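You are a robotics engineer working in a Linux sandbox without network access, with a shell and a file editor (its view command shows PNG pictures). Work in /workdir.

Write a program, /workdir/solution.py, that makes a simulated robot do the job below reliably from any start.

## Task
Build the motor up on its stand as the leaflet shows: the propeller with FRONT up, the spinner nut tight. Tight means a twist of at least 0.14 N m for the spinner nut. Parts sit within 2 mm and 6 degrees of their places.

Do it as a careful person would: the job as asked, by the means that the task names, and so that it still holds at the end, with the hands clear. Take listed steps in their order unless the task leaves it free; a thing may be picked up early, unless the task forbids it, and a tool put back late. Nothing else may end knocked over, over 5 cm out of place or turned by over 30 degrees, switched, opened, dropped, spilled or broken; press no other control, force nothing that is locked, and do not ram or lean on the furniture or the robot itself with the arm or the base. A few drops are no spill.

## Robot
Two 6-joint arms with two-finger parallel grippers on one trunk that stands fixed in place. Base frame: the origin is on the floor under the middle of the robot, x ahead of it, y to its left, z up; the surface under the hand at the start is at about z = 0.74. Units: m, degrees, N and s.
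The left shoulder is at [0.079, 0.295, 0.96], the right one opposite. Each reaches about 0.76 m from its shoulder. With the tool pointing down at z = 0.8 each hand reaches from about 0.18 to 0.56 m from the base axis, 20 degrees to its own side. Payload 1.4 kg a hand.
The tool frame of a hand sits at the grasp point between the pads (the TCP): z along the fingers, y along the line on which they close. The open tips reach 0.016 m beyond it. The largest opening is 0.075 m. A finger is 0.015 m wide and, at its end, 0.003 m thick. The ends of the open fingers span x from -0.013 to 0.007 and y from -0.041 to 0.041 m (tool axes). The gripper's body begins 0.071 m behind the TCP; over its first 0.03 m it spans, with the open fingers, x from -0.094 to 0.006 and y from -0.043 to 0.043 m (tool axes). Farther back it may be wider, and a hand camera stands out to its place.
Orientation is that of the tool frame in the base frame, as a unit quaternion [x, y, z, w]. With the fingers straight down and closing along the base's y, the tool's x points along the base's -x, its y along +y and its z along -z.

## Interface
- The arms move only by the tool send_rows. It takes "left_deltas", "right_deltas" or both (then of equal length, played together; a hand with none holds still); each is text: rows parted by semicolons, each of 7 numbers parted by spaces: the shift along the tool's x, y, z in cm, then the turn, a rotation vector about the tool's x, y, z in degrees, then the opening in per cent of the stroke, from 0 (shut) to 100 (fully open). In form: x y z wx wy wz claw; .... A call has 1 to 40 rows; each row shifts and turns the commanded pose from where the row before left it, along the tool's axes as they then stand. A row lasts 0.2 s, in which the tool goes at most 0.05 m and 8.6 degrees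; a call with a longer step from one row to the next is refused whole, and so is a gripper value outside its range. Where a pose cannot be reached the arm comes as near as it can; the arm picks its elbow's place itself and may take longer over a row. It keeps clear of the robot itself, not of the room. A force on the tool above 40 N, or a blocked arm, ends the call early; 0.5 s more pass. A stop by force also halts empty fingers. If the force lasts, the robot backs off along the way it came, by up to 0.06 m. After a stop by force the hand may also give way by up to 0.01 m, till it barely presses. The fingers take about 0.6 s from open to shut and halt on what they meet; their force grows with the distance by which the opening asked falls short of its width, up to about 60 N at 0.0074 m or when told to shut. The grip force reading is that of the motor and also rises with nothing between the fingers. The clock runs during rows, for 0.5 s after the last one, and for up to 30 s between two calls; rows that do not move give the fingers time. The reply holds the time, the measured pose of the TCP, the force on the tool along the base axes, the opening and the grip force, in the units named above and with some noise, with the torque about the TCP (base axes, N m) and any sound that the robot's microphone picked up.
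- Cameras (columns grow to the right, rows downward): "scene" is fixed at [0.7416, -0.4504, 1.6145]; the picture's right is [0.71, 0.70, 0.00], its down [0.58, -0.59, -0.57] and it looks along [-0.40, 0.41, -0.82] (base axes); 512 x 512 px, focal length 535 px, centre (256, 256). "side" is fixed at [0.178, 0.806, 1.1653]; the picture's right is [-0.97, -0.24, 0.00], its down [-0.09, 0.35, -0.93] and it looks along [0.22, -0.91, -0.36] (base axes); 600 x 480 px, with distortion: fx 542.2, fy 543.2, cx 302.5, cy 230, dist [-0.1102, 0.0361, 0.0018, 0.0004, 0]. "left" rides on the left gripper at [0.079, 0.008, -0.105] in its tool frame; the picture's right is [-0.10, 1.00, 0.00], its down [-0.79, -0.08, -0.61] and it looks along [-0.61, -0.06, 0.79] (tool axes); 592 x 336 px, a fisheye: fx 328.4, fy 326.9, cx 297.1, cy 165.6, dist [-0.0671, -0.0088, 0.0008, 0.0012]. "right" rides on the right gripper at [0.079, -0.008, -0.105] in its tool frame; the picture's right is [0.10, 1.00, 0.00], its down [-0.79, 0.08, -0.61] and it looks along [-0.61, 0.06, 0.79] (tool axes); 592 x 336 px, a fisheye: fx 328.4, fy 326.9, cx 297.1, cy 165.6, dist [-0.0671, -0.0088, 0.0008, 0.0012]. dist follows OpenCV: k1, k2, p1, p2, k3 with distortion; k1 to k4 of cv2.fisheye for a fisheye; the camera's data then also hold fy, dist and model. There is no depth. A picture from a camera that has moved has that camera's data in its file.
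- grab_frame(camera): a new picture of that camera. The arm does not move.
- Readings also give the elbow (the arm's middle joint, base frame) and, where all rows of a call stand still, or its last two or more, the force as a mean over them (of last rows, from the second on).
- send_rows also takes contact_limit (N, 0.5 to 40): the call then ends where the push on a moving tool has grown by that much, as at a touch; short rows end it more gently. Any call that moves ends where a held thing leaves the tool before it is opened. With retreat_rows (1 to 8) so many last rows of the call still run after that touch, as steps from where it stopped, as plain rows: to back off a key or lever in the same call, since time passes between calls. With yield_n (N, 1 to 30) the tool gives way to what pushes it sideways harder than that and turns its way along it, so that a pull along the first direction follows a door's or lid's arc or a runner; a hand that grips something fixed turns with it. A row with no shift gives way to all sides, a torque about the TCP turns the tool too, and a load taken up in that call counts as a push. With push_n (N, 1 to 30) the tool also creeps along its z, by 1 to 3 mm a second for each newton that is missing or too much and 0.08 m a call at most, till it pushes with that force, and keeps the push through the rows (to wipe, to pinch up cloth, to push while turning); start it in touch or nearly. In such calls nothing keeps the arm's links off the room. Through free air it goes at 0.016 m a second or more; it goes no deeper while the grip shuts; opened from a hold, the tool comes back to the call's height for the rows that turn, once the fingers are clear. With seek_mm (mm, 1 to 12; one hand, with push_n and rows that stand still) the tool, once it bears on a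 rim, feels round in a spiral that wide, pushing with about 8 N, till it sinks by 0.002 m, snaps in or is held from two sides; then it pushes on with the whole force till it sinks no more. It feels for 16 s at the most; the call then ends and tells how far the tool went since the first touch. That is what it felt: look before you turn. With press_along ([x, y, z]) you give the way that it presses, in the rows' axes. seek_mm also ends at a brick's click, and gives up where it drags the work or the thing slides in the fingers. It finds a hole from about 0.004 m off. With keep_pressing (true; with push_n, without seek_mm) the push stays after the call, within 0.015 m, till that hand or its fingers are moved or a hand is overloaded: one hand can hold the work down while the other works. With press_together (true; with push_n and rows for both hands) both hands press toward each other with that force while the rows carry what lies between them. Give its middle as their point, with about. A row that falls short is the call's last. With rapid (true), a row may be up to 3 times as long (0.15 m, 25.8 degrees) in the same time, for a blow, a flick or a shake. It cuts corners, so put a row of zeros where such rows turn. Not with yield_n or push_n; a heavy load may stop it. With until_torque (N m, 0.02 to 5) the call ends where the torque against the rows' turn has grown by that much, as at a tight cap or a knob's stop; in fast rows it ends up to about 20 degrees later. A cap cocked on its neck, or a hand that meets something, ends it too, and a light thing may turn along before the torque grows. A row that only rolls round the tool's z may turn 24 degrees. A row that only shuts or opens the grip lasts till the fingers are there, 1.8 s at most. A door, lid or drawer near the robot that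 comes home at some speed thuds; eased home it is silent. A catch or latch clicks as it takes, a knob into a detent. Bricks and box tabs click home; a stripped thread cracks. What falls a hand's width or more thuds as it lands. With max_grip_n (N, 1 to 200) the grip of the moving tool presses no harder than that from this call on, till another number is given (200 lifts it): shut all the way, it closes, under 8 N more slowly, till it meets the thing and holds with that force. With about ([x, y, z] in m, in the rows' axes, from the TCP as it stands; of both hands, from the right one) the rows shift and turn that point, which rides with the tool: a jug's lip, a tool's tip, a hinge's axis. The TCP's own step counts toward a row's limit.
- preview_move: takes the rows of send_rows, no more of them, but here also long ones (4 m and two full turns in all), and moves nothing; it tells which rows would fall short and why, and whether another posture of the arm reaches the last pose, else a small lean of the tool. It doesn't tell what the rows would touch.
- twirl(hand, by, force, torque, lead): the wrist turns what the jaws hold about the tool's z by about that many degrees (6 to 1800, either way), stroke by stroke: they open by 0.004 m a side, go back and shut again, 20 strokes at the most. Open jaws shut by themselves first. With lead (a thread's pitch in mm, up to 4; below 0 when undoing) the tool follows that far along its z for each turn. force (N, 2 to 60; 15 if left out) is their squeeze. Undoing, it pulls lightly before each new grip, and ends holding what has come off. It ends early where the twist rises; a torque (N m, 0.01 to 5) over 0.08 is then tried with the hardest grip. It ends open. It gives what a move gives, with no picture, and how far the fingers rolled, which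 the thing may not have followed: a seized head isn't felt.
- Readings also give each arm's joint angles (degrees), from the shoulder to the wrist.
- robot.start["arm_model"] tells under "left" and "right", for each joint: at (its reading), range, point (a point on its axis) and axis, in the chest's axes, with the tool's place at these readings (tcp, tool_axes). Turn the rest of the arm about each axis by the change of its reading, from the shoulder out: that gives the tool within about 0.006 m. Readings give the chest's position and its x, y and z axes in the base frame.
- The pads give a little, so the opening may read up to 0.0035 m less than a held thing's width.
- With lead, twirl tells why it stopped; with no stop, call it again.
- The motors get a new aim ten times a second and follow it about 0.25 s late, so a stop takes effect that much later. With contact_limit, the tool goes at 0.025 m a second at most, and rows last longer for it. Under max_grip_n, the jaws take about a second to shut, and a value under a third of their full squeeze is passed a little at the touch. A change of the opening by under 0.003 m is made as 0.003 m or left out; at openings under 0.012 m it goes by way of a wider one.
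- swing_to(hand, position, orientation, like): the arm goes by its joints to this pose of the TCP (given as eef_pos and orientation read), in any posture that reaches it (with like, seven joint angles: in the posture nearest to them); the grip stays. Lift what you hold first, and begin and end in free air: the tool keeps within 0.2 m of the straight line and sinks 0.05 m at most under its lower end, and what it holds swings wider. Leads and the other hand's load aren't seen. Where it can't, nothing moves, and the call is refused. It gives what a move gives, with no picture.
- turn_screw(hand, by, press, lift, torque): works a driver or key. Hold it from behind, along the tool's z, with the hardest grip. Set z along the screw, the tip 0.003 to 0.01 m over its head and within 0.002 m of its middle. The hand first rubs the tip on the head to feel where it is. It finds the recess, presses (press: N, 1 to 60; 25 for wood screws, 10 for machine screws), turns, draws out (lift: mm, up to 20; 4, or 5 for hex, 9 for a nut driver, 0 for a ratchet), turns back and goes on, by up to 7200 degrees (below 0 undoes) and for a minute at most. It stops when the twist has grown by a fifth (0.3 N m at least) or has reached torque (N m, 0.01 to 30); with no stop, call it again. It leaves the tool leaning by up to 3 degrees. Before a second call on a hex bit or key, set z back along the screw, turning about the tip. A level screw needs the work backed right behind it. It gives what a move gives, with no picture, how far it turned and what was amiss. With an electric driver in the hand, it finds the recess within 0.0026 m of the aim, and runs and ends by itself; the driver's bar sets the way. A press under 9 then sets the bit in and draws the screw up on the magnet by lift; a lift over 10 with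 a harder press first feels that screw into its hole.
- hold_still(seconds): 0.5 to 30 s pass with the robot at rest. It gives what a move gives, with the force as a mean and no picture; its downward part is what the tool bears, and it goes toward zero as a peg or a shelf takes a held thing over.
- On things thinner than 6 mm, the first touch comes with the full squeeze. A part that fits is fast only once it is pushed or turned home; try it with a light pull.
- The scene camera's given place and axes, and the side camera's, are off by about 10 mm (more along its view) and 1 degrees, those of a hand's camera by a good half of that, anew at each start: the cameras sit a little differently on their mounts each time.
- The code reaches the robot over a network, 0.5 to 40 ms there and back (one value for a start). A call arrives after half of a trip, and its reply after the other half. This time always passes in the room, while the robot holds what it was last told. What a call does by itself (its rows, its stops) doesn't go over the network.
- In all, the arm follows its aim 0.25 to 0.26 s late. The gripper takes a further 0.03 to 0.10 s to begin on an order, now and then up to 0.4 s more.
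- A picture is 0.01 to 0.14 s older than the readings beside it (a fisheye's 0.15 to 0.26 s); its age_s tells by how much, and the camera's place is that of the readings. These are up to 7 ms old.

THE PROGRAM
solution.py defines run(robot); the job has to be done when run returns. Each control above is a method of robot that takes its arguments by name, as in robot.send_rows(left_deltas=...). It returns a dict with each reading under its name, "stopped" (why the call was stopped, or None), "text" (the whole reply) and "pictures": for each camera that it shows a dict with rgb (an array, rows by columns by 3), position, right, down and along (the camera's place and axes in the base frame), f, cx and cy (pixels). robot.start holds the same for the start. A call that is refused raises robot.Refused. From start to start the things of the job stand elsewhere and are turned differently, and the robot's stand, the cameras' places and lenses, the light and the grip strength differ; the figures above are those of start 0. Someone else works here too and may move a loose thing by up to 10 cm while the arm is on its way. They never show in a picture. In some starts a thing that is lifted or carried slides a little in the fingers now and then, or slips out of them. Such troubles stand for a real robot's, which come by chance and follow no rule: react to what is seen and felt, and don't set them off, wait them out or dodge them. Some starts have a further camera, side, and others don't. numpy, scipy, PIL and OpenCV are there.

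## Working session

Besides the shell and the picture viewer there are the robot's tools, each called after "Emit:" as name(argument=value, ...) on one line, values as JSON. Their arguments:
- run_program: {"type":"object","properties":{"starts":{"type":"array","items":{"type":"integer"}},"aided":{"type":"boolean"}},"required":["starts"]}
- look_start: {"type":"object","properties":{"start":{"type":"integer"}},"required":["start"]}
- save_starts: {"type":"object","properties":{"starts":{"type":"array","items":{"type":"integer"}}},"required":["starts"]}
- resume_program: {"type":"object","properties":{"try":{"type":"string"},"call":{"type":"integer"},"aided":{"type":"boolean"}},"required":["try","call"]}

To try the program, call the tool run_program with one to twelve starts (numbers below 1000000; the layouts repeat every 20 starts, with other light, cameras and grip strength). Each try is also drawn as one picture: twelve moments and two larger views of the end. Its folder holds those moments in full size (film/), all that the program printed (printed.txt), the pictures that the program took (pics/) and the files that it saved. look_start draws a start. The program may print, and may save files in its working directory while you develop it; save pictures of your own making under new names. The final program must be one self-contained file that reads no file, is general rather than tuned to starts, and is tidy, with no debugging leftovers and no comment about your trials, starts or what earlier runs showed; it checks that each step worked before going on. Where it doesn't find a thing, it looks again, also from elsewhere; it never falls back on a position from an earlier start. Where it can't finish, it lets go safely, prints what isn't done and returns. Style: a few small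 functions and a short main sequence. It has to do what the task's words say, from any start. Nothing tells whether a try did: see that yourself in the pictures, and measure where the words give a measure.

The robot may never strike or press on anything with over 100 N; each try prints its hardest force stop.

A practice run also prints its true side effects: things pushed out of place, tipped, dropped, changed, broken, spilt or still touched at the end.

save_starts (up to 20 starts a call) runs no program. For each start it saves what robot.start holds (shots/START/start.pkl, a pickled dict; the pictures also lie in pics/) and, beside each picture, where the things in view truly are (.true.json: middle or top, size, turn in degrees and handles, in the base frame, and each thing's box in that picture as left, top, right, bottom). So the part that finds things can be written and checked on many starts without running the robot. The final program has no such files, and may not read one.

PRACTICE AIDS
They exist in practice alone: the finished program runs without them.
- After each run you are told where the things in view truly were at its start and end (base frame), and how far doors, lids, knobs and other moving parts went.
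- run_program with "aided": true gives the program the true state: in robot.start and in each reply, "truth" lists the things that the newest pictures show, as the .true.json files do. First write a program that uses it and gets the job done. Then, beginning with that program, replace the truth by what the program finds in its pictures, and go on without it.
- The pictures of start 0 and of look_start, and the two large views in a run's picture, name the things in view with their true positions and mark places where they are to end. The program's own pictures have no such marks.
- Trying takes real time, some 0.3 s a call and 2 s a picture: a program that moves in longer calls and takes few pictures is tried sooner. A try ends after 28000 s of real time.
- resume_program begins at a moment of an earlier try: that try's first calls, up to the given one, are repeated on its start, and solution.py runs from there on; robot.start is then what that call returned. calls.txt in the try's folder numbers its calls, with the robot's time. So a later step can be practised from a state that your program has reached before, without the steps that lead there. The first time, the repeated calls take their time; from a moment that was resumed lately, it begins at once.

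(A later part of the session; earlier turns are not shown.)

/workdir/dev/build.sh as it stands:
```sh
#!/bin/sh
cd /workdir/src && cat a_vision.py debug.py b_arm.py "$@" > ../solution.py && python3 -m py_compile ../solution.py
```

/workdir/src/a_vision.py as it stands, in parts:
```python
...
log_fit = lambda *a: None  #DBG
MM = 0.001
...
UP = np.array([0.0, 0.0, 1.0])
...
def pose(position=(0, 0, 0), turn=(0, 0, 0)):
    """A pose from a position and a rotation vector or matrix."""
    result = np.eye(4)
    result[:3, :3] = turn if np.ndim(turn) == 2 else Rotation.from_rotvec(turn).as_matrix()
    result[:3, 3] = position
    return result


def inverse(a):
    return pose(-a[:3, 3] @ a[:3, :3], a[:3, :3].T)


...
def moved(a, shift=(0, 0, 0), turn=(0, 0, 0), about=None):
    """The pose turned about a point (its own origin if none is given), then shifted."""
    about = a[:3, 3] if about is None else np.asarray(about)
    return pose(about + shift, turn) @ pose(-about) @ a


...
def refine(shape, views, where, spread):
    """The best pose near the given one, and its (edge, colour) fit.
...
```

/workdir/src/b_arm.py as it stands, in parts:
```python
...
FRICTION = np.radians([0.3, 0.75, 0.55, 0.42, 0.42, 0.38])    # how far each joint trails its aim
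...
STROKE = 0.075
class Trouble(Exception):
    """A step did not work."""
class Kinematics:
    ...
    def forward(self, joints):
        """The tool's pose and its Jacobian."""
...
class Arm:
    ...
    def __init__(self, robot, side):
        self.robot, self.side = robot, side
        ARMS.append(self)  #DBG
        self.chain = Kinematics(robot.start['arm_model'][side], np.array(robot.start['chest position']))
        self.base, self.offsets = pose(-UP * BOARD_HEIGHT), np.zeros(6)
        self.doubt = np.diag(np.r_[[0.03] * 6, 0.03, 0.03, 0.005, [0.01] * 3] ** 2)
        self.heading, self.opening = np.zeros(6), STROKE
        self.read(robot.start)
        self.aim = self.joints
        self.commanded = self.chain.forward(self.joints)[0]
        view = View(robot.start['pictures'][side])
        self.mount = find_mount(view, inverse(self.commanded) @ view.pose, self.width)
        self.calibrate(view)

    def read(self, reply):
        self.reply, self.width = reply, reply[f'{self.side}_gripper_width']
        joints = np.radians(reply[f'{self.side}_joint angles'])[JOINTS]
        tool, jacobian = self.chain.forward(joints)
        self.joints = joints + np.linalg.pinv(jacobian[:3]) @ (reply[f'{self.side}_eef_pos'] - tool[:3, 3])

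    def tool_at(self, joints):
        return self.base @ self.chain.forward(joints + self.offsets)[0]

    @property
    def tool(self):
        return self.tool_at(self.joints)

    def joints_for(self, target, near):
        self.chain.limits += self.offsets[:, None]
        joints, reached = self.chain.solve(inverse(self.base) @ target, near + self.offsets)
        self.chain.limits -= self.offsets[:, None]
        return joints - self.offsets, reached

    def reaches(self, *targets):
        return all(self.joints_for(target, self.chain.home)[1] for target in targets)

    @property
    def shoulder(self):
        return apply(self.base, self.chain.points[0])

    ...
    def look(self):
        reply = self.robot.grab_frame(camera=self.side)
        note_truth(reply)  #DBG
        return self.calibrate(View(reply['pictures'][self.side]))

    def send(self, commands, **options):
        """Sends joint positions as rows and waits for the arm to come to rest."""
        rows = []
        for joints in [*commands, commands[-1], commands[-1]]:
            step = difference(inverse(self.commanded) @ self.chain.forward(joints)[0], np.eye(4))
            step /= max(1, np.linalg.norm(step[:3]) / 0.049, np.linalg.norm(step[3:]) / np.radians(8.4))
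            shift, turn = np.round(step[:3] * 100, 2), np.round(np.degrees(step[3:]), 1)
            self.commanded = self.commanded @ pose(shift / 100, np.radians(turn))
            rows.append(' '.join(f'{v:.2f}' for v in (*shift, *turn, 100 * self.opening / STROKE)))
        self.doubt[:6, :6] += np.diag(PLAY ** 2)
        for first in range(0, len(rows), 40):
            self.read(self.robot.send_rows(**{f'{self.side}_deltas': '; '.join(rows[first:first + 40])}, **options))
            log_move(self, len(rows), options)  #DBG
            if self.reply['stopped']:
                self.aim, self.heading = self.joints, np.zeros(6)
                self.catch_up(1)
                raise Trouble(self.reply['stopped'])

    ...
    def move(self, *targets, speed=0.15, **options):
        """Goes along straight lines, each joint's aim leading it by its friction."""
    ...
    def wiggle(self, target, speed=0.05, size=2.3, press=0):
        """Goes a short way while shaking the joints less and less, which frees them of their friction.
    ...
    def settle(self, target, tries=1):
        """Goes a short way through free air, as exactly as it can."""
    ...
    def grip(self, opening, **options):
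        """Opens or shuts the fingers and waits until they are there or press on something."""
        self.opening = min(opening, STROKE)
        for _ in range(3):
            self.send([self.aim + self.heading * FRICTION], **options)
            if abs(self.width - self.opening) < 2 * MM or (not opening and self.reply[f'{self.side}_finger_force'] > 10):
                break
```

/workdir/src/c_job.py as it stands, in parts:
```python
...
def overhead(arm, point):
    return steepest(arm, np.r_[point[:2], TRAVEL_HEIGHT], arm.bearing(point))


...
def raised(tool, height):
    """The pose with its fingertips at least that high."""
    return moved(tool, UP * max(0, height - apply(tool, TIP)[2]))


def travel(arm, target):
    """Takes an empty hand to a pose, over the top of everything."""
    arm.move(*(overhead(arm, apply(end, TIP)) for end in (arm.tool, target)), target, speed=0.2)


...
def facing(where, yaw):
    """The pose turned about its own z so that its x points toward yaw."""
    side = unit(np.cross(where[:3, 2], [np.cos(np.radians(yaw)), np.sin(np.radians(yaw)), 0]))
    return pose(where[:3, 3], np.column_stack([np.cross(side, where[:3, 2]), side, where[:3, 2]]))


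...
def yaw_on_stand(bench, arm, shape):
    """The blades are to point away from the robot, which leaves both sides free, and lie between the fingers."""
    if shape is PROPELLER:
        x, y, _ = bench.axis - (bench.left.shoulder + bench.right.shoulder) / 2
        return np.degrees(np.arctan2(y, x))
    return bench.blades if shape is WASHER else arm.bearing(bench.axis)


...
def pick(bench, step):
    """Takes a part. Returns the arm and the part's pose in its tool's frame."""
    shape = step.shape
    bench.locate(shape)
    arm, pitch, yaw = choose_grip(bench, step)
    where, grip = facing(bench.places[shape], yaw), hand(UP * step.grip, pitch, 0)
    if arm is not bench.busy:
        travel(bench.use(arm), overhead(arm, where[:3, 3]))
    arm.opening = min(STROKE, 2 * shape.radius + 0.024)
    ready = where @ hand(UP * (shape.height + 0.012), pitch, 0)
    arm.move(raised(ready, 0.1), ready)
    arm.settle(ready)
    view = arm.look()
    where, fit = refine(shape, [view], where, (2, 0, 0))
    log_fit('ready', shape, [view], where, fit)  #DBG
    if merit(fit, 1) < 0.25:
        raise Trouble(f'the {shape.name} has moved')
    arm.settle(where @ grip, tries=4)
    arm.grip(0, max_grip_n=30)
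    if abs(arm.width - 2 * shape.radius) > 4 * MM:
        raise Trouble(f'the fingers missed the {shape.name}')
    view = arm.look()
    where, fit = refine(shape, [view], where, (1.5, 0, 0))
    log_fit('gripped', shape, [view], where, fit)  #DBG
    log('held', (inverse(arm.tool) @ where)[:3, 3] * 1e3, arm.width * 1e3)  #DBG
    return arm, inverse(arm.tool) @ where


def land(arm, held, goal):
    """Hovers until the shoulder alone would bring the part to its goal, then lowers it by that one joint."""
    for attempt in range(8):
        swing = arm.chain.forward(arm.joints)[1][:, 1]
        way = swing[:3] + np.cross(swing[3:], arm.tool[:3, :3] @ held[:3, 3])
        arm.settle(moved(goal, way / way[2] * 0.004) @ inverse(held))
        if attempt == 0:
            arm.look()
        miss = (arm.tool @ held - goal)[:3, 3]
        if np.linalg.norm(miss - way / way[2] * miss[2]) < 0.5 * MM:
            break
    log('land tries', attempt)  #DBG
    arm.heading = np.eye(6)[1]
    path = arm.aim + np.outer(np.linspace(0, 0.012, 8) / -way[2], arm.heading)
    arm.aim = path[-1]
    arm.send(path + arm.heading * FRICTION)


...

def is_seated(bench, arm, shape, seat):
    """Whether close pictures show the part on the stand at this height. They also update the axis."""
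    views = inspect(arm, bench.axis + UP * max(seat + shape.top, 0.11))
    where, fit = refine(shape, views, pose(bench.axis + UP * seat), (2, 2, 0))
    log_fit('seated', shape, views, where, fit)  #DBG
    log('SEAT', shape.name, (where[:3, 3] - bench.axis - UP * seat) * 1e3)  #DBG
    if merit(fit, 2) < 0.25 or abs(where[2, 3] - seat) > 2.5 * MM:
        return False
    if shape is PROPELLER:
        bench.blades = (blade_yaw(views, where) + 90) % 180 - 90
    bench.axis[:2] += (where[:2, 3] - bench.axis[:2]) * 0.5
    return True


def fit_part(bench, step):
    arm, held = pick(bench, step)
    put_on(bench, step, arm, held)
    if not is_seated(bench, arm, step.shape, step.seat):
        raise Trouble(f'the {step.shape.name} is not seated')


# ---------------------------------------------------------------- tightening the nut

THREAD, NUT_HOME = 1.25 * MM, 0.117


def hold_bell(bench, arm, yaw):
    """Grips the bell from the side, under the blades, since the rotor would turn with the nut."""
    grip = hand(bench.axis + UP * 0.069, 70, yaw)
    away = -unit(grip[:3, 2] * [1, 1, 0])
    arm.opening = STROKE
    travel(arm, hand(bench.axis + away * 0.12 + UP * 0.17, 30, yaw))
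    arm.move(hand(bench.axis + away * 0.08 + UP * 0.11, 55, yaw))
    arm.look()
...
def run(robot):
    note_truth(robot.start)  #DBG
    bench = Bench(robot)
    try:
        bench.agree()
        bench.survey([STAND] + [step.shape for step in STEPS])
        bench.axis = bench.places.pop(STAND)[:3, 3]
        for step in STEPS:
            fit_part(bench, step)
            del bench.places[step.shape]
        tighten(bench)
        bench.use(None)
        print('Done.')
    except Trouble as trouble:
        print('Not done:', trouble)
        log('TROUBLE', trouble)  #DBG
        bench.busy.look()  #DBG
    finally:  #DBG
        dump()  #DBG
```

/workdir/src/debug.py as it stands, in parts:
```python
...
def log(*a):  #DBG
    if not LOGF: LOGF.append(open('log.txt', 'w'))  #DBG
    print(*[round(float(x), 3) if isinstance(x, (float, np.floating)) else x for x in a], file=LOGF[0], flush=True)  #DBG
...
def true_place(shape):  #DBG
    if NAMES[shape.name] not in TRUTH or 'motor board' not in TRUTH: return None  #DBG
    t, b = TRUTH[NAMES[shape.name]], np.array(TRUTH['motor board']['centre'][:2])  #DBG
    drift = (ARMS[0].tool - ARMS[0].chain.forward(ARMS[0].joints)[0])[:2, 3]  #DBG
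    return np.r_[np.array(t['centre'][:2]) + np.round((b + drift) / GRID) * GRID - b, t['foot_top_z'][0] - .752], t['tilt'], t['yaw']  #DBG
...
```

View /workdir/view/a.png

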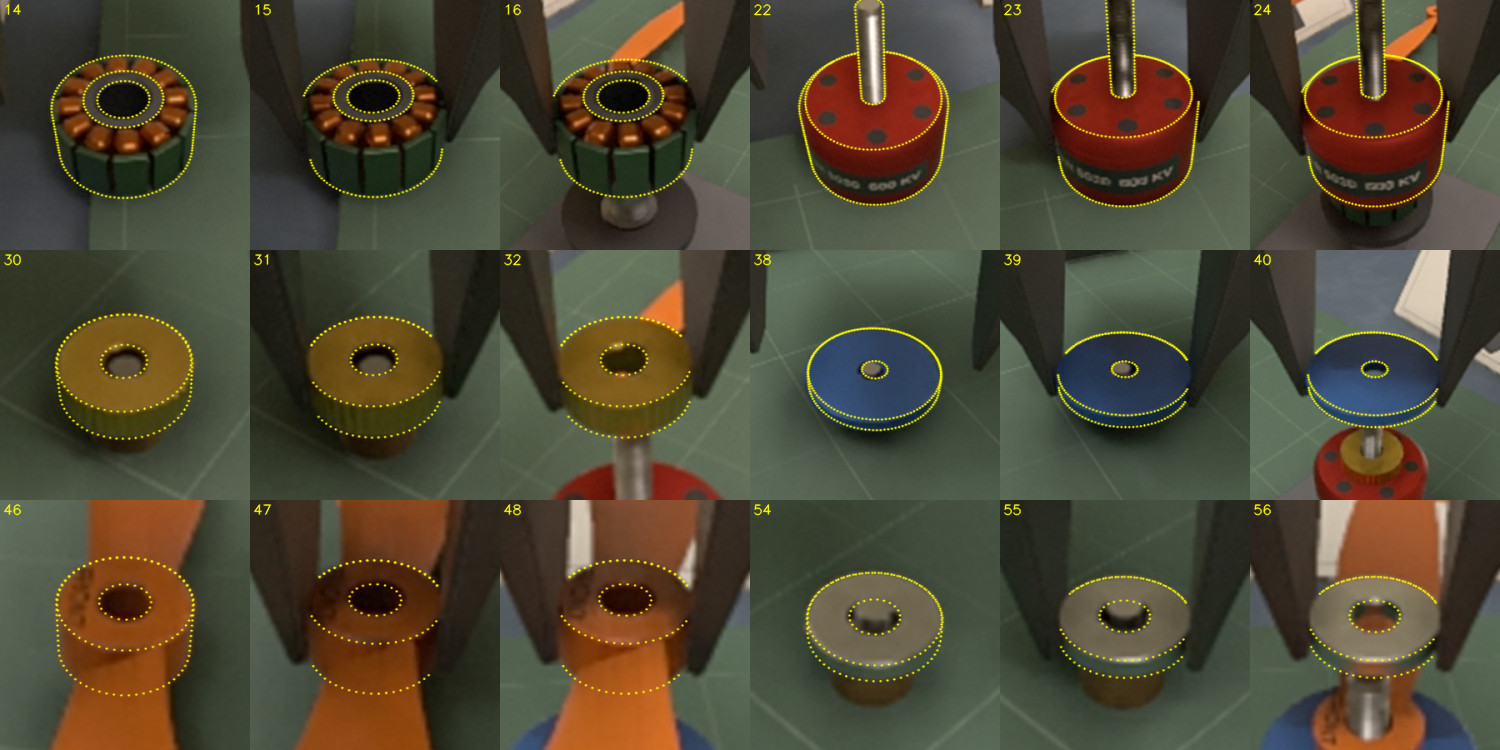

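```bash
cd /workdir && python3 - <<'E'
s=open('src/c_job.py').read()
s=s.replace("arm.grip(0, max_grip_n=30)\n    if abs(arm.width - 2 * shape.radius)","arm.grip(0, max_grip_n=50)\n    if abs(arm.width - 2 * shape.radius)")
s=s.replace("    return arm, inverse(arm.tool) @ where\n","    bench.places[shape] = where\n    arm.held = inverse(arm.tool) @ where\n    return arm\n")
s=s.replace('''"""Takes a part. Returns the arm and the part's pose in its tool's frame."""''','''"""Takes a part and returns the arm that holds it."""''')
a=s.index('def land('); b=s.index('def is_seated(')
s=s[:a]+'''def carry(arm, goal):
    """Lifts the held part and brings it over a pose."""
    arm.move(moved(arm.tool, UP * 0.03), speed=0.04)
    ends = [moved(end, UP * (0.16 - end[2, 3])) for end in (arm.part, goal)]
    arm.move(*(arm.holding(where) for where in [*ends, moved(goal, UP * 0.03)]))


def check_grip(arm, shape):
    """Sees how far the held part has slid in the fingers."""
    view = arm.look()
    log_fit('assumed', shape, [view], *refine(shape, [view], arm.part, (0, 0, 0)))  #DBG
    where, fit = refine(shape, [view], arm.part, (0, 3, 0))
    log_fit('carried', shape, [view], where, fit)  #DBG
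    log_fit('free', shape, [view], *refine(shape, [view], where, (1.5, 1.5, 6)))  #DBG
    log('SLID', shape.name, (where - arm.part)[2, 3] * 1e3, arm.width * 1e3)  #DBG
    arm.held = inverse(arm.tool) @ where


def land(arm, goal):
    """Hovers until the shoulder alone would bring the part to its goal, then lowers it by that one joint."""
    def miss():
        offset = (arm.part - goal)[:3, 3]
        return np.linalg.norm(offset - way / way[2] * offset[2])

    swing = arm.chain.forward(arm.joints)[1][:, 1]
    way = swing[:3] + np.cross(swing[3:], (arm.part - arm.tool)[:3, 3])
    for allowed in np.linspace(0.5, 1.3, 10) * MM:
        arm.settle(arm.holding(moved(goal, way / way[2] * 0.004)))
        if miss() < allowed and arm.look() and miss() < allowed + 0.2 * MM:
            break
    log('land', allowed * 1e3, miss() * 1e3, (inverse(goal) @ arm.part)[:3, 3] * 1e3)  #DBG
    arm.heading = np.eye(6)[1]
    path = arm.aim + np.outer(np.linspace(0, 0.012, 8) / -way[2], arm.heading)
    arm.aim = path[-1]
    arm.send(path + arm.heading * FRICTION)


def enter(arm, step, goal):
    """Gets the held part's hole onto the post or shaft, feeling a little short of it and beyond if need be."""
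    for ahead in np.array([-0.5, -0.5, -2.5, 1.5, -4.5, 3.5]) * MM:
        aim = goal @ pose([ahead, 0, 0])
        arm.settle(arm.holding(moved(aim, UP * 0.022)))
        check_grip(arm, step.shape)
        land(arm, aim)
        for press in (1.5, 2.5, None):
            log('ENTER', step.shape.name, (inverse(goal) @ arm.part)[:3, 3] * 1e3)  #DBG
            if arm.part[2, 3] < max(step.entry - 0.003, step.seat + 0.002):
                return
            if press:
                arm.wiggle(arm.holding(aim), size=2, press=press)
    raise Trouble(f'the {step.shape.name} does not go on')


def release(arm):
    arm.wiggle(arm.tool, size=1)
    arm.held = None
    arm.grip(arm.width + 0.016)
    arm.move(moved(arm.tool, UP * 0.03), speed=0.05)
    arm.move(raised(arm.tool, 0.17))


def put_on(bench, step, arm):
    """Carries a held part to the stand, slides it down to its seat and lets go."""
    seat = facing(pose(bench.axis + UP * step.seat), yaw_on_stand(bench, arm, step.shape))
    entry = moved(seat, UP * (step.entry - step.seat))
    carry(arm, entry)
    enter(arm, step, entry)
    for press in (2, 6):
        arm.wiggle(arm.holding(seat), speed=0.025, size=1.8, press=press)
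        log('DOWN', (inverse(seat) @ arm.part)[:3, 3] * 1e3)  #DBG
        if arm.part[2, 3] < step.seat + 0.002:
            break
    release(arm)


def put_back(bench, shape):
    """Frees the busy hand: what it still holds goes back to where it came from."""
    arm = bench.busy
    if arm.held is not None and arm.width > 0.003:
        carry(arm, bench.places[shape])
        arm.settle(arm.holding(moved(bench.places[shape], UP * 0.02)), tries=2)
        check_grip(arm, shape)
        arm.wiggle(arm.holding(bench.places[shape]), speed=0.025, size=1.8, press=1)
    release(arm)


'''+s[b:]
a=s.index('def fit_part('); b=s.index('# ---------------------------------------------------------------- tightening')
s=s[:a]+'''def fit_part(bench, step):
    """Gets one part onto the stand, starting over after a mishap."""
    for _ in range(5):
        try:
            put_on(bench, step, pick(bench, step))
        except Trouble as trouble:
            print(f'With the {step.shape.name}: {trouble}')
            log('TROUBLE', trouble)  #DBG
            bench.busy.look(); log('true', true_place(step.shape))  #DBG
            if 'not found' in str(trouble): raise  #DBG
            put_back(bench, step.shape)
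        travel(bench.busy, overhead(bench.busy, bench.axis))
        if is_seated(bench, bench.busy, step.shape, step.seat):
            del bench.places[step.shape]
            return
    raise Trouble(f'the {step.shape.name} is not seated')


'''+s[b:]
s=s.replace("            del bench.places[step.shape]\n        tighten","        tighten")
open('src/c_job.py','w').write(s)
s=open('src/b_arm.py').read()
s=s.replace("        self.heading, self.opening = np.zeros(6), STROKE\n","        self.heading, self.opening = np.zeros(6), STROKE\n        self.held = None    # the pose of a held part in the tool's frame\n")
s=s.replace('''    def joints_for(''','''    @property
    def part(self):
        return self.tool @ self.held

    def holding(self, where):
        """The tool's pose that puts the held part there."""
        return where @ inverse(self.held)

    def joints_for(''')
s=s.replace('''            if self.reply['stopped']:
''','''            if self.reply['stopped']:
                log('STOPPED', self.reply['text'].split('\\n')[-3:], self.reply['stopped'])  #DBG
''')
open('src/b_arm.py','w').write(s)
E
dev/build.sh c_job.py
cat > dev/sum.sh <<'E'
#!/bin/sh
# sum.sh RUNPREFIX PATTERN
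for r in $(ls -dv /workdir/runs/$1*); do echo "== $(basename $r)"; grep -E "$2" $r/log.txt | sed 's/  */ /g; s/np.float64//g; s/true tilt/tt/; s/ tilt \[0. 0.\]//' | cut -c1-${3:-170}; done
E
chmod +x dev/sum.sh
```

```text
(no output)
```

Emit:
run_program(starts=[0,1,2,3,5,7,10,11,12,14,16,19], aided=true)

```text
start 0: the program ran to its end; ended at 831 s after 424 calls; force stops 0; side effects: none; picture: runs/022_start0/film.png
truly, at the start (base frame, m): wound stator middle [0.404, 0.335, 0.763], turned -24.0 degrees; motor bell middle [0.52, 0.202, 0.785], turned -134.0 degrees; drive hub middle [0.328, 0.125, 0.768], turned -90.0 degrees; spinner backplate middle [0.328, -0.255, 0.766], turned -90.0 degrees; large propeller middle [0.453, -0.3, 0.769], turned -90.0 degrees; propeller washer middle [0.328, -0.335, 0.766], turned -90.0 degrees; spinner nut middle [0.443, 0.265, 0.77], turned -90.0 degrees; motor stand middle [0.368, -0.065, 0.794], turned -90.0 degrees; motor board middle [0.358, -0.065, 0.755], turned -90.0 degrees; motor leaflet middle [0.675, -0.104, 0.873], turned -96.0 degrees
truly, at the end (base frame, m): wound stator middle [0.368, -0.065, 0.821], turned -83.0 degrees; motor bell middle [0.368, -0.065, 0.844], turned -173.0 degrees; drive hub middle [0.368, -0.066, 0.845], turned -92.0 degrees; spinner backplate middle [0.368, -0.066, 0.851], turned -109.0 degrees; large propeller middle [0.369, -0.065, 0.859], turned 170.0 degrees; propeller washer middle [0.369, -0.065, 0.867], turned -48.0 degrees; spinner nut middle [0.343, 0.181, 0.764], turned 116.0 degrees; motor stand middle [0.368, -0.065, 0.794], turned -90.0 degrees; motor board middle [0.358, -0.065, 0.755], turned -90.0 degrees; motor leaflet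 middle [0.675, -0.104, 0.873], turned -96.0 degrees; trailing edge strip middle [0.58, -0.578, 0.755], turned 6.0 degrees; top spar middle [0.583, -0.63, 0.756], turned 0.0 degrees
With the spinner nut: the spinner nut has moved
With the spinner nut: the spinner nut has moved
With the spinner nut: the spinner nut has moved
Not done: the spinner nut is not seated

start 1: the program ran to its end; ended at 922 s after 403 calls; force stops 0; side effects: none; picture: runs/022_start1/film.png
truly, at the start (base frame, m): wound stator middle [0.523, 0.344, 0.763], turned 13.0 degrees; motor bell middle [0.604, 0.054, 0.785], turned -163.0 degrees; drive hub middle [0.428, 0.125, 0.768], turned -90.0 degrees; spinner backplate middle [0.428, -0.255, 0.766], turned -90.0 degrees; large propeller middle [0.553, -0.3, 0.769], turned -90.0 degrees; propeller washer middle [0.428, -0.335, 0.766], turned -90.0 degrees; spinner nut middle [0.543, 0.265, 0.77], turned -90.0 degrees; motor stand middle [0.468, -0.065, 0.794], turned -90.0 degrees; motor board middle [0.458, -0.065, 0.755], turned -90.0 degrees
truly, at the end (base frame, m): wound stator middle [0.468, -0.065, 0.821], turned -34.0 degrees; motor bell middle [0.468, -0.065, 0.844], turned -180.0 degrees; drive hub middle [0.468, -0.065, 0.845], turned -105.0 degrees; spinner backplate middle [0.468, -0.065, 0.851], turned -60.0 degrees; large propeller middle [0.468, -0.065, 0.859], turned 174.0 degrees; propeller washer middle [0.468, -0.065, 0.867], turned -89.0 degrees; spinner nut middle [0.468, -0.065, 0.887], turned -123.0 degrees; motor stand middle [0.468, -0.065, 0.794], turned -90.0 degrees; motor board middle [0.458, -0.065, 0.755], turned -90.0 degrees
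truly, parts that move: spares box inner wall turns from 90 (shut) to 0 (open) degrees: -0 at the start, -0 to -0 on the way, -0 at the end
Done.

start 2: the program ran to its end; ended at 972 s after 423 calls; force stops 0; side effects: none; picture: runs/022_start2/film.png
truly, at the start (base frame, m): wound stator middle [0.349, 0.179, 0.763], turned -164.0 degrees; motor bell middle [0.506, 0.141, 0.785], turned -21.0 degrees; drive hub middle [0.328, 0.125, 0.768], turned -90.0 degrees; spinner backplate middle [0.328, -0.255, 0.766], turned -90.0 degrees; large propeller middle [0.453, -0.3, 0.769], turned -90.0 degrees; propeller washer middle [0.328, -0.335, 0.766], turned -90.0 degrees; spinner nut middle [0.443, 0.265, 0.77], turned -90.0 degrees; motor stand middle [0.368, -0.065, 0.794], turned -90.0 degrees; motor board middle [0.358, -0.065, 0.755], turned -90.0 degrees
truly, at the end (base frame, m): wound stator middle [0.368, -0.065, 0.821], turned -146.0 degrees; motor bell middle [0.368, -0.065, 0.844], turned -51.0 degrees; drive hub middle [0.368, -0.066, 0.845], turned -92.0 degrees; spinner backplate middle [0.368, -0.066, 0.851], turned -106.0 degrees; large propeller middle [0.368, -0.066, 0.859], turned -12.0 degrees; propeller washer middle [0.368, -0.066, 0.867], turned -48.0 degrees; spinner nut middle [0.368, -0.065, 0.887], turned -135.0 degrees; motor stand middle [0.368, -0.065, 0.794], turned -90.0 degrees; motor board middle [0.358, -0.065, 0.755], turned -90.0 degrees; trailing edge strip middle [0.58, -0.578, 0.755], turned 6.0 degrees; top spar middle [0.583, -0.63, 0.756], turned 0.0 degrees; motor leaflet middle [0.676, -0.087, 0.873], turned -92.0 degrees
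With the bell: stopped in row 6 (left hand): the held thing left the tool; the commanded pose is now the measured one
Done.

start 3: the program ran to its end; ended at 905 s after 402 calls; force stops 0; side effects: none; picture: runs/022_start3/film.png
truly, at the start (base frame, m): wound stator middle [0.563, 0.305, 0.763], turned -179.0 degrees; motor bell middle [0.38, 0.227, 0.785], turned -169.0 degrees; drive hub middle [0.378, 0.125, 0.768], turned -90.0 degrees; spinner backplate middle [0.378, -0.255, 0.766], turned -90.0 degrees; large propeller middle [0.503, -0.3, 0.769], turned -90.0 degrees; propeller washer middle [0.378, -0.335, 0.766], turned -90.0 degrees; spinner nut middle [0.478, 0.275, 0.77], turned 121.0 degrees; motor stand middle [0.418, -0.065, 0.794], turned -90.0 degrees; motor board middle [0.408, -0.065, 0.755], turned -90.0 degrees; motor leaflet middle [0.724, -0.131, 0.873], turned -88.0 degrees
truly, at the end (base frame, m): wound stator middle [0.419, -0.066, 0.821], turned 138.0 degrees; motor bell middle [0.419, -0.066, 0.844], turned 157.0 degrees; drive hub middle [0.419, -0.067, 0.845], turned -106.0 degrees; spinner backplate middle [0.419, -0.067, 0.851], turned -65.0 degrees; large propeller middle [0.419, -0.067, 0.859], turned -9.0 degrees; propeller washer middle [0.418, -0.066, 0.867], turned -93.0 degrees; spinner nut middle [0.419, -0.066, 0.887], turned 79.0 degrees; motor stand middle [0.419, -0.066, 0.794], turned -90.0 degrees; motor board middle [0.408, -0.065, 0.755], turned -90.0 degrees; trailing edge strip middle [0.63, -0.578, 0.755], turned 6.0 degrees
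Done.

start 5: the program ran to its end; ended at 675 s after 358 calls; force stops 0; side effects: none; picture: runs/022_start5/film.png
truly, at the start (base frame, m): wound stator middle [0.286, 0.235, 0.763], turned -80.0 degrees; motor bell middle [0.256, -0.049, 0.785], turned -73.0 degrees; drive hub middle [0.328, 0.125, 0.768], turned -90.0 degrees; spinner backplate middle [0.328, -0.255, 0.766], turned -90.0 degrees; large propeller middle [0.453, -0.3, 0.769], turned -90.0 degrees; propeller washer middle [0.328, -0.335, 0.766], turned -90.0 degrees; spinner nut middle [0.443, 0.265, 0.77], turned -90.0 degrees; motor stand middle [0.368, -0.065, 0.794], turned -90.0 degrees; motor board middle [0.358, -0.065, 0.755], turned -90.0 degrees; motor leaflet middle [0.66, -0.129, 0.873], turned -90.0 degrees
truly, at the end (base frame, m): wound stator middle [0.368, -0.065, 0.821], turned -55.0 degrees; motor bell middle [0.368, -0.065, 0.844], turned -117.0 degrees; drive hub middle [0.368, -0.065, 0.845], turned -91.0 degrees; spinner backplate middle [0.369, -0.065, 0.851], turned -113.0 degrees; large propeller middle [0.368, -0.066, 0.859], turned -28.0 degrees; propeller washer middle [0.368, -0.065, 0.867], turned -64.0 degrees; spinner nut middle [0.233, -0.019, 0.764], turned -69.0 degrees; motor stand middle [0.368, -0.065, 0.794], turned -90.0 degrees; motor board middle [0.358, -0.065, 0.755], turned -90.0 degrees; motor leaflet middle [0.66, -0.129, 0.873], turned -90.0 degrees
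truly, parts that move: door lever turns from 0 (shut) to 40 (open) degrees: -0 at the start, -0 to -0 on the way, -0 at the end
With the spinner nut: the spinner nut has moved
With the spinner nut: the fingers missed the spinner nut
With the spinner nut: the fingers missed the spinner nut
With the spinner nut: the spinner nut has moved
Not done: the spinner nut is not seated

start 7: the program ran to its end; ended at 1000 s after 444 calls; force stops 0; side effects: none; picture: runs/022_start7/film.png
truly, at the start (base frame, m): wound stator middle [0.5, 0.024, 0.763], turned 140.0 degrees; motor bell middle [0.487, 0.196, 0.785], turned -88.0 degrees; drive hub middle [0.328, 0.075, 0.768], turned -90.0 degrees; spinner backplate middle [0.328, -0.305, 0.766], turned -90.0 degrees; large propeller middle [0.453, -0.35, 0.769], turned -90.0 degrees; propeller washer middle [0.328, -0.385, 0.766], turned -90.0 degrees; spinner nut middle [0.428, 0.258, 0.77], turned -144.0 degrees; motor stand middle [0.368, -0.115, 0.794], turned -90.0 degrees; motor board middle [0.358, -0.115, 0.755], turned -90.0 degrees; motor leaflet middle [0.692, -0.054, 0.873], turned -98.0 degrees
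truly, at the end (base frame, m): wound stator middle [0.371, -0.114, 0.821], turned 117.0 degrees; motor bell middle [0.371, -0.114, 0.844], turned -127.0 degrees; drive hub middle [0.371, -0.115, 0.845], turned -92.0 degrees; spinner backplate middle [0.371, -0.115, 0.851], turned -19.0 degrees; large propeller middle [0.37, -0.114, 0.859], turned -19.0 degrees; propeller washer middle [0.37, -0.114, 0.867], turned 124.0 degrees; spinner nut middle [0.371, -0.114, 0.887], turned 165.0 degrees; motor stand middle [0.371, -0.114, 0.794], turned -90.0 degrees; motor board middle [0.357, -0.117, 0.755], turned -90.0 degrees; motor leaflet middle [0.692, -0.054, 0.873], turned -98.0 degrees
With the bell: stopped in row 5 (left hand): the held thing left the tool; the commanded pose is now the measured one
Done.

start 10: the program ran to its end; ended at 846 s after 422 calls; force stops 0; side effects: none; picture: runs/022_start10/film.png
truly, at the start (base frame, m): wound stator middle [0.45, 0.223, 0.763], turned -54.0 degrees; motor bell middle [0.332, 0.406, 0.785], turned -132.0 degrees; drive hub middle [0.328, 0.275, 0.768], turned -90.0 degrees; spinner backplate middle [0.328, -0.105, 0.766], turned -90.0 degrees; large propeller middle [0.453, -0.15, 0.769], turned -90.0 degrees; propeller washer middle [0.328, -0.185, 0.766], turned -90.0 degrees; spinner nut middle [0.443, 0.415, 0.77], turned -90.0 degrees; motor stand middle [0.368, 0.085, 0.794], turned -90.0 degrees; motor board middle [0.358, 0.085, 0.755], turned -90.0 degrees; motor leaflet middle [0.665, 0.009, 0.873], turned -87.0 degrees
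truly, at the end (base frame, m): wound stator middle [0.348, 0.124, 0.82], turned -65.0 degrees; motor bell middle [0.224, 0.164, 0.771], turned -1.0 degrees; drive hub middle [0.228, 0.16, 0.768], turned -162.0 degrees; spinner backplate middle [0.243, 0.146, 0.754], turned -135.0 degrees; large propeller middle [0.207, 0.09, 0.757], turned 110.0 degrees; propeller washer middle [0.292, 0.033, 0.753], turned 127.0 degrees; spinner nut middle [0.373, 0.086, 0.778], turned -127.0 degrees; motor stand middle [0.348, 0.124, 0.793], turned -72.0 degrees; motor board middle [0.358, 0.085, 0.755], turned -90.0 degrees; trailing edge strip middle [0.58, -0.428, 0.755], turned 6.0 degrees; motor leaflet middle [0.665, 0.009, 0.873], turned -87.0 degrees; top spar middle [0.583, -0.48, 0.756], turned 0.0 degrees; leading edge dowel middle [0.583, -0.514, 0.756], turned 0.0 degrees; rear spar middle [0.581, -0.546, 0.757], turned 0.0 degrees; main spar middle [0.581, -0.578, 0.759], turned 0.0 degrees
With the spinner nut: the spinner nut has moved
With the spinner nut: the spinner nut has moved
Not done: the spinner nut is not seated

start 11: the program ran to its end; ended at 1210 s after 504 calls; force stops 0; side effects: none; picture: runs/022_start11/film.png
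truly, at the start (base frame, m): wound stator middle [0.587, 0.383, 0.763], turned -104.0 degrees; motor bell middle [0.552, 0.266, 0.785], turned 165.0 degrees; drive hub middle [0.428, 0.275, 0.768], turned -90.0 degrees; spinner backplate middle [0.428, -0.105, 0.766], turned -90.0 degrees; large propeller middle [0.553, -0.15, 0.769], turned -90.0 degrees; propeller washer middle [0.428, -0.185, 0.766], turned -90.0 degrees; spinner nut middle [0.532, 0.446, 0.77], turned -23.0 degrees; motor stand middle [0.468, 0.085, 0.794], turned -90.0 degrees; motor board middle [0.458, 0.085, 0.755], turned -90.0 degrees; trailing edge strip middle [0.68, -0.428, 0.755], turned 6.0 degrees; top spar middle [0.683, -0.48, 0.756], turned 0.0 degrees
truly, at the end (base frame, m): wound stator middle [0.468, 0.085, 0.821], turned -135.0 degrees; motor bell middle [0.469, 0.085, 0.844], turned 154.0 degrees; drive hub middle [0.469, 0.085, 0.845], turned -113.0 degrees; spinner backplate middle [0.469, 0.085, 0.851], turned -77.0 degrees; large propeller middle [0.469, 0.085, 0.859], turned -167.0 degrees; propeller washer middle [0.468, 0.085, 0.867], turned -94.0 degrees; spinner nut middle [0.469, 0.085, 0.887], turned -68.0 degrees; motor stand middle [0.469, 0.085, 0.794], turned -90.0 degrees; motor board middle [0.459, 0.085, 0.755], turned -90.0 degrees; trailing edge strip middle [0.68, -0.428, 0.755], turned 6.0 degrees; top spar middle [0.683, -0.48, 0.756], turned 0.0 degrees; leading edge dowel middle [0.683, -0.514, 0.756], turned 0.0 degrees
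With the bell: the bell has moved
Done.

start 12: the program ran to its end; ended at 1006 s after 461 calls; force stops 0; side effects: none; picture: runs/022_start12/film.png
truly, at the start (base frame, m): wound stator middle [0.485, 0.005, 0.763], turned 147.0 degrees; motor bell middle [0.484, 0.363, 0.781], turned 162.0 degrees; drive hub middle [0.328, 0.125, 0.768], turned -90.0 degrees; spinner backplate middle [0.328, -0.255, 0.766], turned -90.0 degrees; large propeller middle [0.453, -0.3, 0.769], turned -90.0 degrees; propeller washer middle [0.328, -0.335, 0.766], turned -90.0 degrees; spinner nut middle [0.443, 0.265, 0.77], turned -90.0 degrees; motor stand middle [0.368, -0.065, 0.794], turned -90.0 degrees; motor board middle [0.358, -0.065, 0.755], turned -90.0 degrees; motor leaflet middle [0.679, 0.035, 0.873], turned -91.0 degrees
truly, at the end (base frame, m): wound stator middle [0.368, -0.065, 0.821], turned 136.0 degrees; motor bell middle [0.368, -0.065, 0.844], turned 100.0 degrees; drive hub middle [0.368, -0.066, 0.845], turned -93.0 degrees; spinner backplate middle [0.368, -0.066, 0.851], turned -108.0 degrees; large propeller middle [0.368, -0.066, 0.859], turned -11.0 degrees; propeller washer middle [0.368, -0.066, 0.867], turned -47.0 degrees; spinner nut middle [0.368, -0.065, 0.887], turned 166.0 degrees; motor stand middle [0.368, -0.065, 0.794], turned -90.0 degrees; motor board middle [0.358, -0.065, 0.755], turned -90.0 degrees; motor leaflet middle [0.679, 0.035, 0.873], turned -91.0 degrees; trailing edge strip middle [0.58, -0.578, 0.755], turned 6.0 degrees; top spar middle [0.583, -0.63, 0.756], turned 0.0 degrees
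truly, parts that move: door lever turns from 0 (shut) to 40 (open) degrees: -0 at the start, -0 to -0 on the way, -0 at the end
Done.

start 14: the program ran to its end; ended at 1049 s after 473 calls; force stops 0; side effects: none; picture: runs/022_start14/film.png
truly, at the start (base frame, m): wound stator middle [0.495, 0.058, 0.763], turned -39.0 degrees; motor bell middle [0.341, 0.274, 0.785], turned 49.0 degrees; drive hub middle [0.328, 0.175, 0.768], turned -90.0 degrees; spinner backplate middle [0.328, -0.205, 0.766], turned -90.0 degrees; large propeller middle [0.453, -0.25, 0.769], turned -90.0 degrees; propeller washer middle [0.328, -0.285, 0.766], turned -90.0 degrees; spinner nut middle [0.455, 0.352, 0.77], turned 132.0 degrees; motor stand middle [0.368, -0.015, 0.794], turned -90.0 degrees; motor board middle [0.358, -0.015, 0.755], turned -90.0 degrees; motor leaflet middle [0.666, -0.102, 0.873], turned -87.0 degrees
truly, at the end (base frame, m): wound stator middle [0.368, -0.015, 0.821], turned -56.0 degrees; motor bell middle [0.368, -0.016, 0.844], turned 82.0 degrees; drive hub middle [0.368, -0.016, 0.845], turned -81.0 degrees; spinner backplate middle [0.368, -0.016, 0.851], turned -93.0 degrees; large propeller middle [0.368, -0.016, 0.859], turned 177.0 degrees; propeller washer middle [0.368, -0.016, 0.867], turned -143.0 degrees; spinner nut middle [0.368, -0.016, 0.887], turned -30.0 degrees; motor stand middle [0.369, -0.015, 0.794], turned -90.0 degrees; motor board middle [0.358, -0.015, 0.755], turned -90.0 degrees; motor leaflet middle [0.666, -0.102, 0.873], turned -87.0 degrees; trailing edge strip middle [0.58, -0.528, 0.755], turned 6.0 degrees; top spar middle [0.583, -0.58, 0.756], turned 0.0 degrees; leading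 edge dowel middle [0.583, -0.614, 0.756], turned 0.0 degrees; rear spar middle [0.582, -0.646, 0.757], turned 0.0 degrees
Done.

start 16: the program ran to its end; ended at 997 s after 426 calls; force stops 0; side effects: none; picture: runs/022_start16/film.png
truly, at the start (base frame, m): wound stator middle [0.268, 0.342, 0.763], turned 119.0 degrees; motor bell middle [0.415, 0.296, 0.785], turned 50.0 degrees; drive hub middle [0.328, 0.225, 0.768], turned -90.0 degrees; spinner backplate middle [0.328, -0.155, 0.766], turned -90.0 degrees; large propeller middle [0.453, -0.2, 0.769], turned -90.0 degrees; propeller washer middle [0.328, -0.235, 0.766], turned -90.0 degrees; spinner nut middle [0.429, 0.386, 0.77], turned 47.0 degrees; motor stand middle [0.368, 0.035, 0.794], turned -90.0 degrees; motor board middle [0.358, 0.035, 0.755], turned -90.0 degrees; trailing edge strip middle [0.58, -0.478, 0.755], turned 6.0 degrees; top spar middle [0.583, -0.53, 0.756], turned 0.0 degrees; leading edge dowel middle [0.583, -0.564, 0.756], turned 0.0 degrees; rear spar middle [0.581, -0.596, 0.757], turned 0.0 degrees; main spar middle [0.581, -0.628, 0.759], turned 0.0 degrees; motor leaflet middle [0.688, 0.079, 0.873], turned -85.0 degrees
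truly, at the end (base frame, m): wound stator middle [0.368, 0.035, 0.821], turned -10.0 degrees; motor bell middle [0.368, 0.035, 0.844], turned 10.0 degrees; drive hub middle [0.368, 0.035, 0.845], turned -86.0 degrees; spinner backplate middle [0.368, 0.035, 0.851], turned -100.0 degrees; large propeller middle [0.368, 0.036, 0.859], turned -170.0 degrees; propeller washer middle [0.368, 0.035, 0.867], turned -139.0 degrees; spinner nut middle [0.368, 0.035, 0.887], turned -8.0 degrees; trailing edge strip middle [0.58, -0.478, 0.755], turned 6.0 degrees; motor stand middle [0.368, 0.035, 0.794], turned -90.0 degrees; motor board middle [0.358, 0.035, 0.755], turned -90.0 degrees; top spar middle [0.583, -0.53, 0.756], turned 0.0 degrees; leading edge dowel middle [0.583, -0.564, 0.756], turned 0.0 degrees; rear spar middle [0.581, -0.596, 0.757], turned 0.0 degrees; main spar middle [0.581, -0.628, 0.759], turned 0.0 degrees
Done.

start 19: the program ran to its end; ended at 901 s after 399 calls; force stops 0; side effects: none; picture: runs/022_start19/film.png
truly, at the start (base frame, m): wound stator middle [0.375, 0.248, 0.763], turned 52.0 degrees; motor bell middle [0.449, 0.12, 0.785], turned 18.0 degrees; drive hub middle [0.378, 0.075, 0.768], turned -90.0 degrees; spinner backplate middle [0.378, -0.305, 0.766], turned -90.0 degrees; large propeller middle [0.503, -0.35, 0.769], turned -90.0 degrees; propeller washer middle [0.378, -0.385, 0.766], turned -90.0 degrees; spinner nut middle [0.493, 0.215, 0.77], turned -90.0 degrees; motor stand middle [0.418, -0.115, 0.794], turned -90.0 degrees; motor board middle [0.408, -0.115, 0.755], turned -90.0 degrees
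truly, at the end (base frame, m): wound stator middle [0.418, -0.115, 0.821], turned 11.0 degrees; motor bell middle [0.419, -0.115, 0.844], turned -7.0 degrees; drive hub middle [0.419, -0.116, 0.845], turned -104.0 degrees; spinner backplate middle [0.419, -0.116, 0.851], turned -59.0 degrees; large propeller middle [0.419, -0.116, 0.859], turned -14.0 degrees; propeller washer middle [0.419, -0.115, 0.867], turned -90.0 degrees; spinner nut middle [0.419, -0.115, 0.887], turned -130.0 degrees; motor stand middle [0.418, -0.115, 0.794], turned -90.0 degrees; motor board middle [0.408, -0.115, 0.755], turned -90.0 degrees; motor leaflet middle [0.744, -0.028, 0.873], turned -102.0 degrees
truly, parts that move: spares box inner wall turns from 90 (shut) to 0 (open) degrees: -0 at the start, -0 to -0 on the way, -0 at the end
Done.
```

```bash
cd /workdir; dev/sum.sh 022 "TROUBLE|^true" 200
```

```text
== 022_start0
TROUBLE the spinner nut has moved
true (array([ 0.34, 0.2 , -0. ]), 99, 116.0)
TROUBLE the spinner nut has moved
true (array([ 0.34, 0.2 , -0. ]), 99, 116.0)
TROUBLE the spinner nut has moved
true (array([ 0.34, 0.2 , -0. ]), 99, 116.0)
TROUBLE the spinner nut is not seated
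== 022_start1
== 022_start2
TROUBLE stopped in row 6 (left hand): the held thing left the tool; the commanded pose is now the measured one
true (array([0.49, 0.16, 0. ]), 0, -20.0)
== 022_start3
== 022_start5
TROUBLE the spinner nut has moved
true (array([ 0.23, -0. , -0.01]), 99, -69.0)
TROUBLE the fingers missed the spinner nut
true (array([ 0.23, -0. , -0.01]), 99, -69.0)
TROUBLE the fingers missed the spinner nut
true (array([ 0.23, -0. , -0.01]), 99, -69.0)
TROUBLE the spinner nut has moved
true (array([ 0.23, -0. , -0.01]), 99, -69.0)
TROUBLE the spinner nut is not seated
== 022_start7
TROUBLE stopped in row 5 (left hand): the held thing left the tool; the commanded pose is now the measured one
true (array([0.47, 0.21, 0. ]), 0, -86.0)
== 022_start10
TROUBLE the spinner nut has moved
true (array([0.37, 0.1 , 0.01]), 99, -127.0)
TROUBLE the spinner nut has moved
true (array([0.37, 0.1 , 0.01]), 99, -127.0)
TROUBLE the spinner nut is not seated
== 022_start11
TROUBLE the bell has moved
true (array([0.59, 0.22, 0. ]), 0, 172.0)
== 022_start12
== 022_start14
== 022_start16
== 022_start19
```

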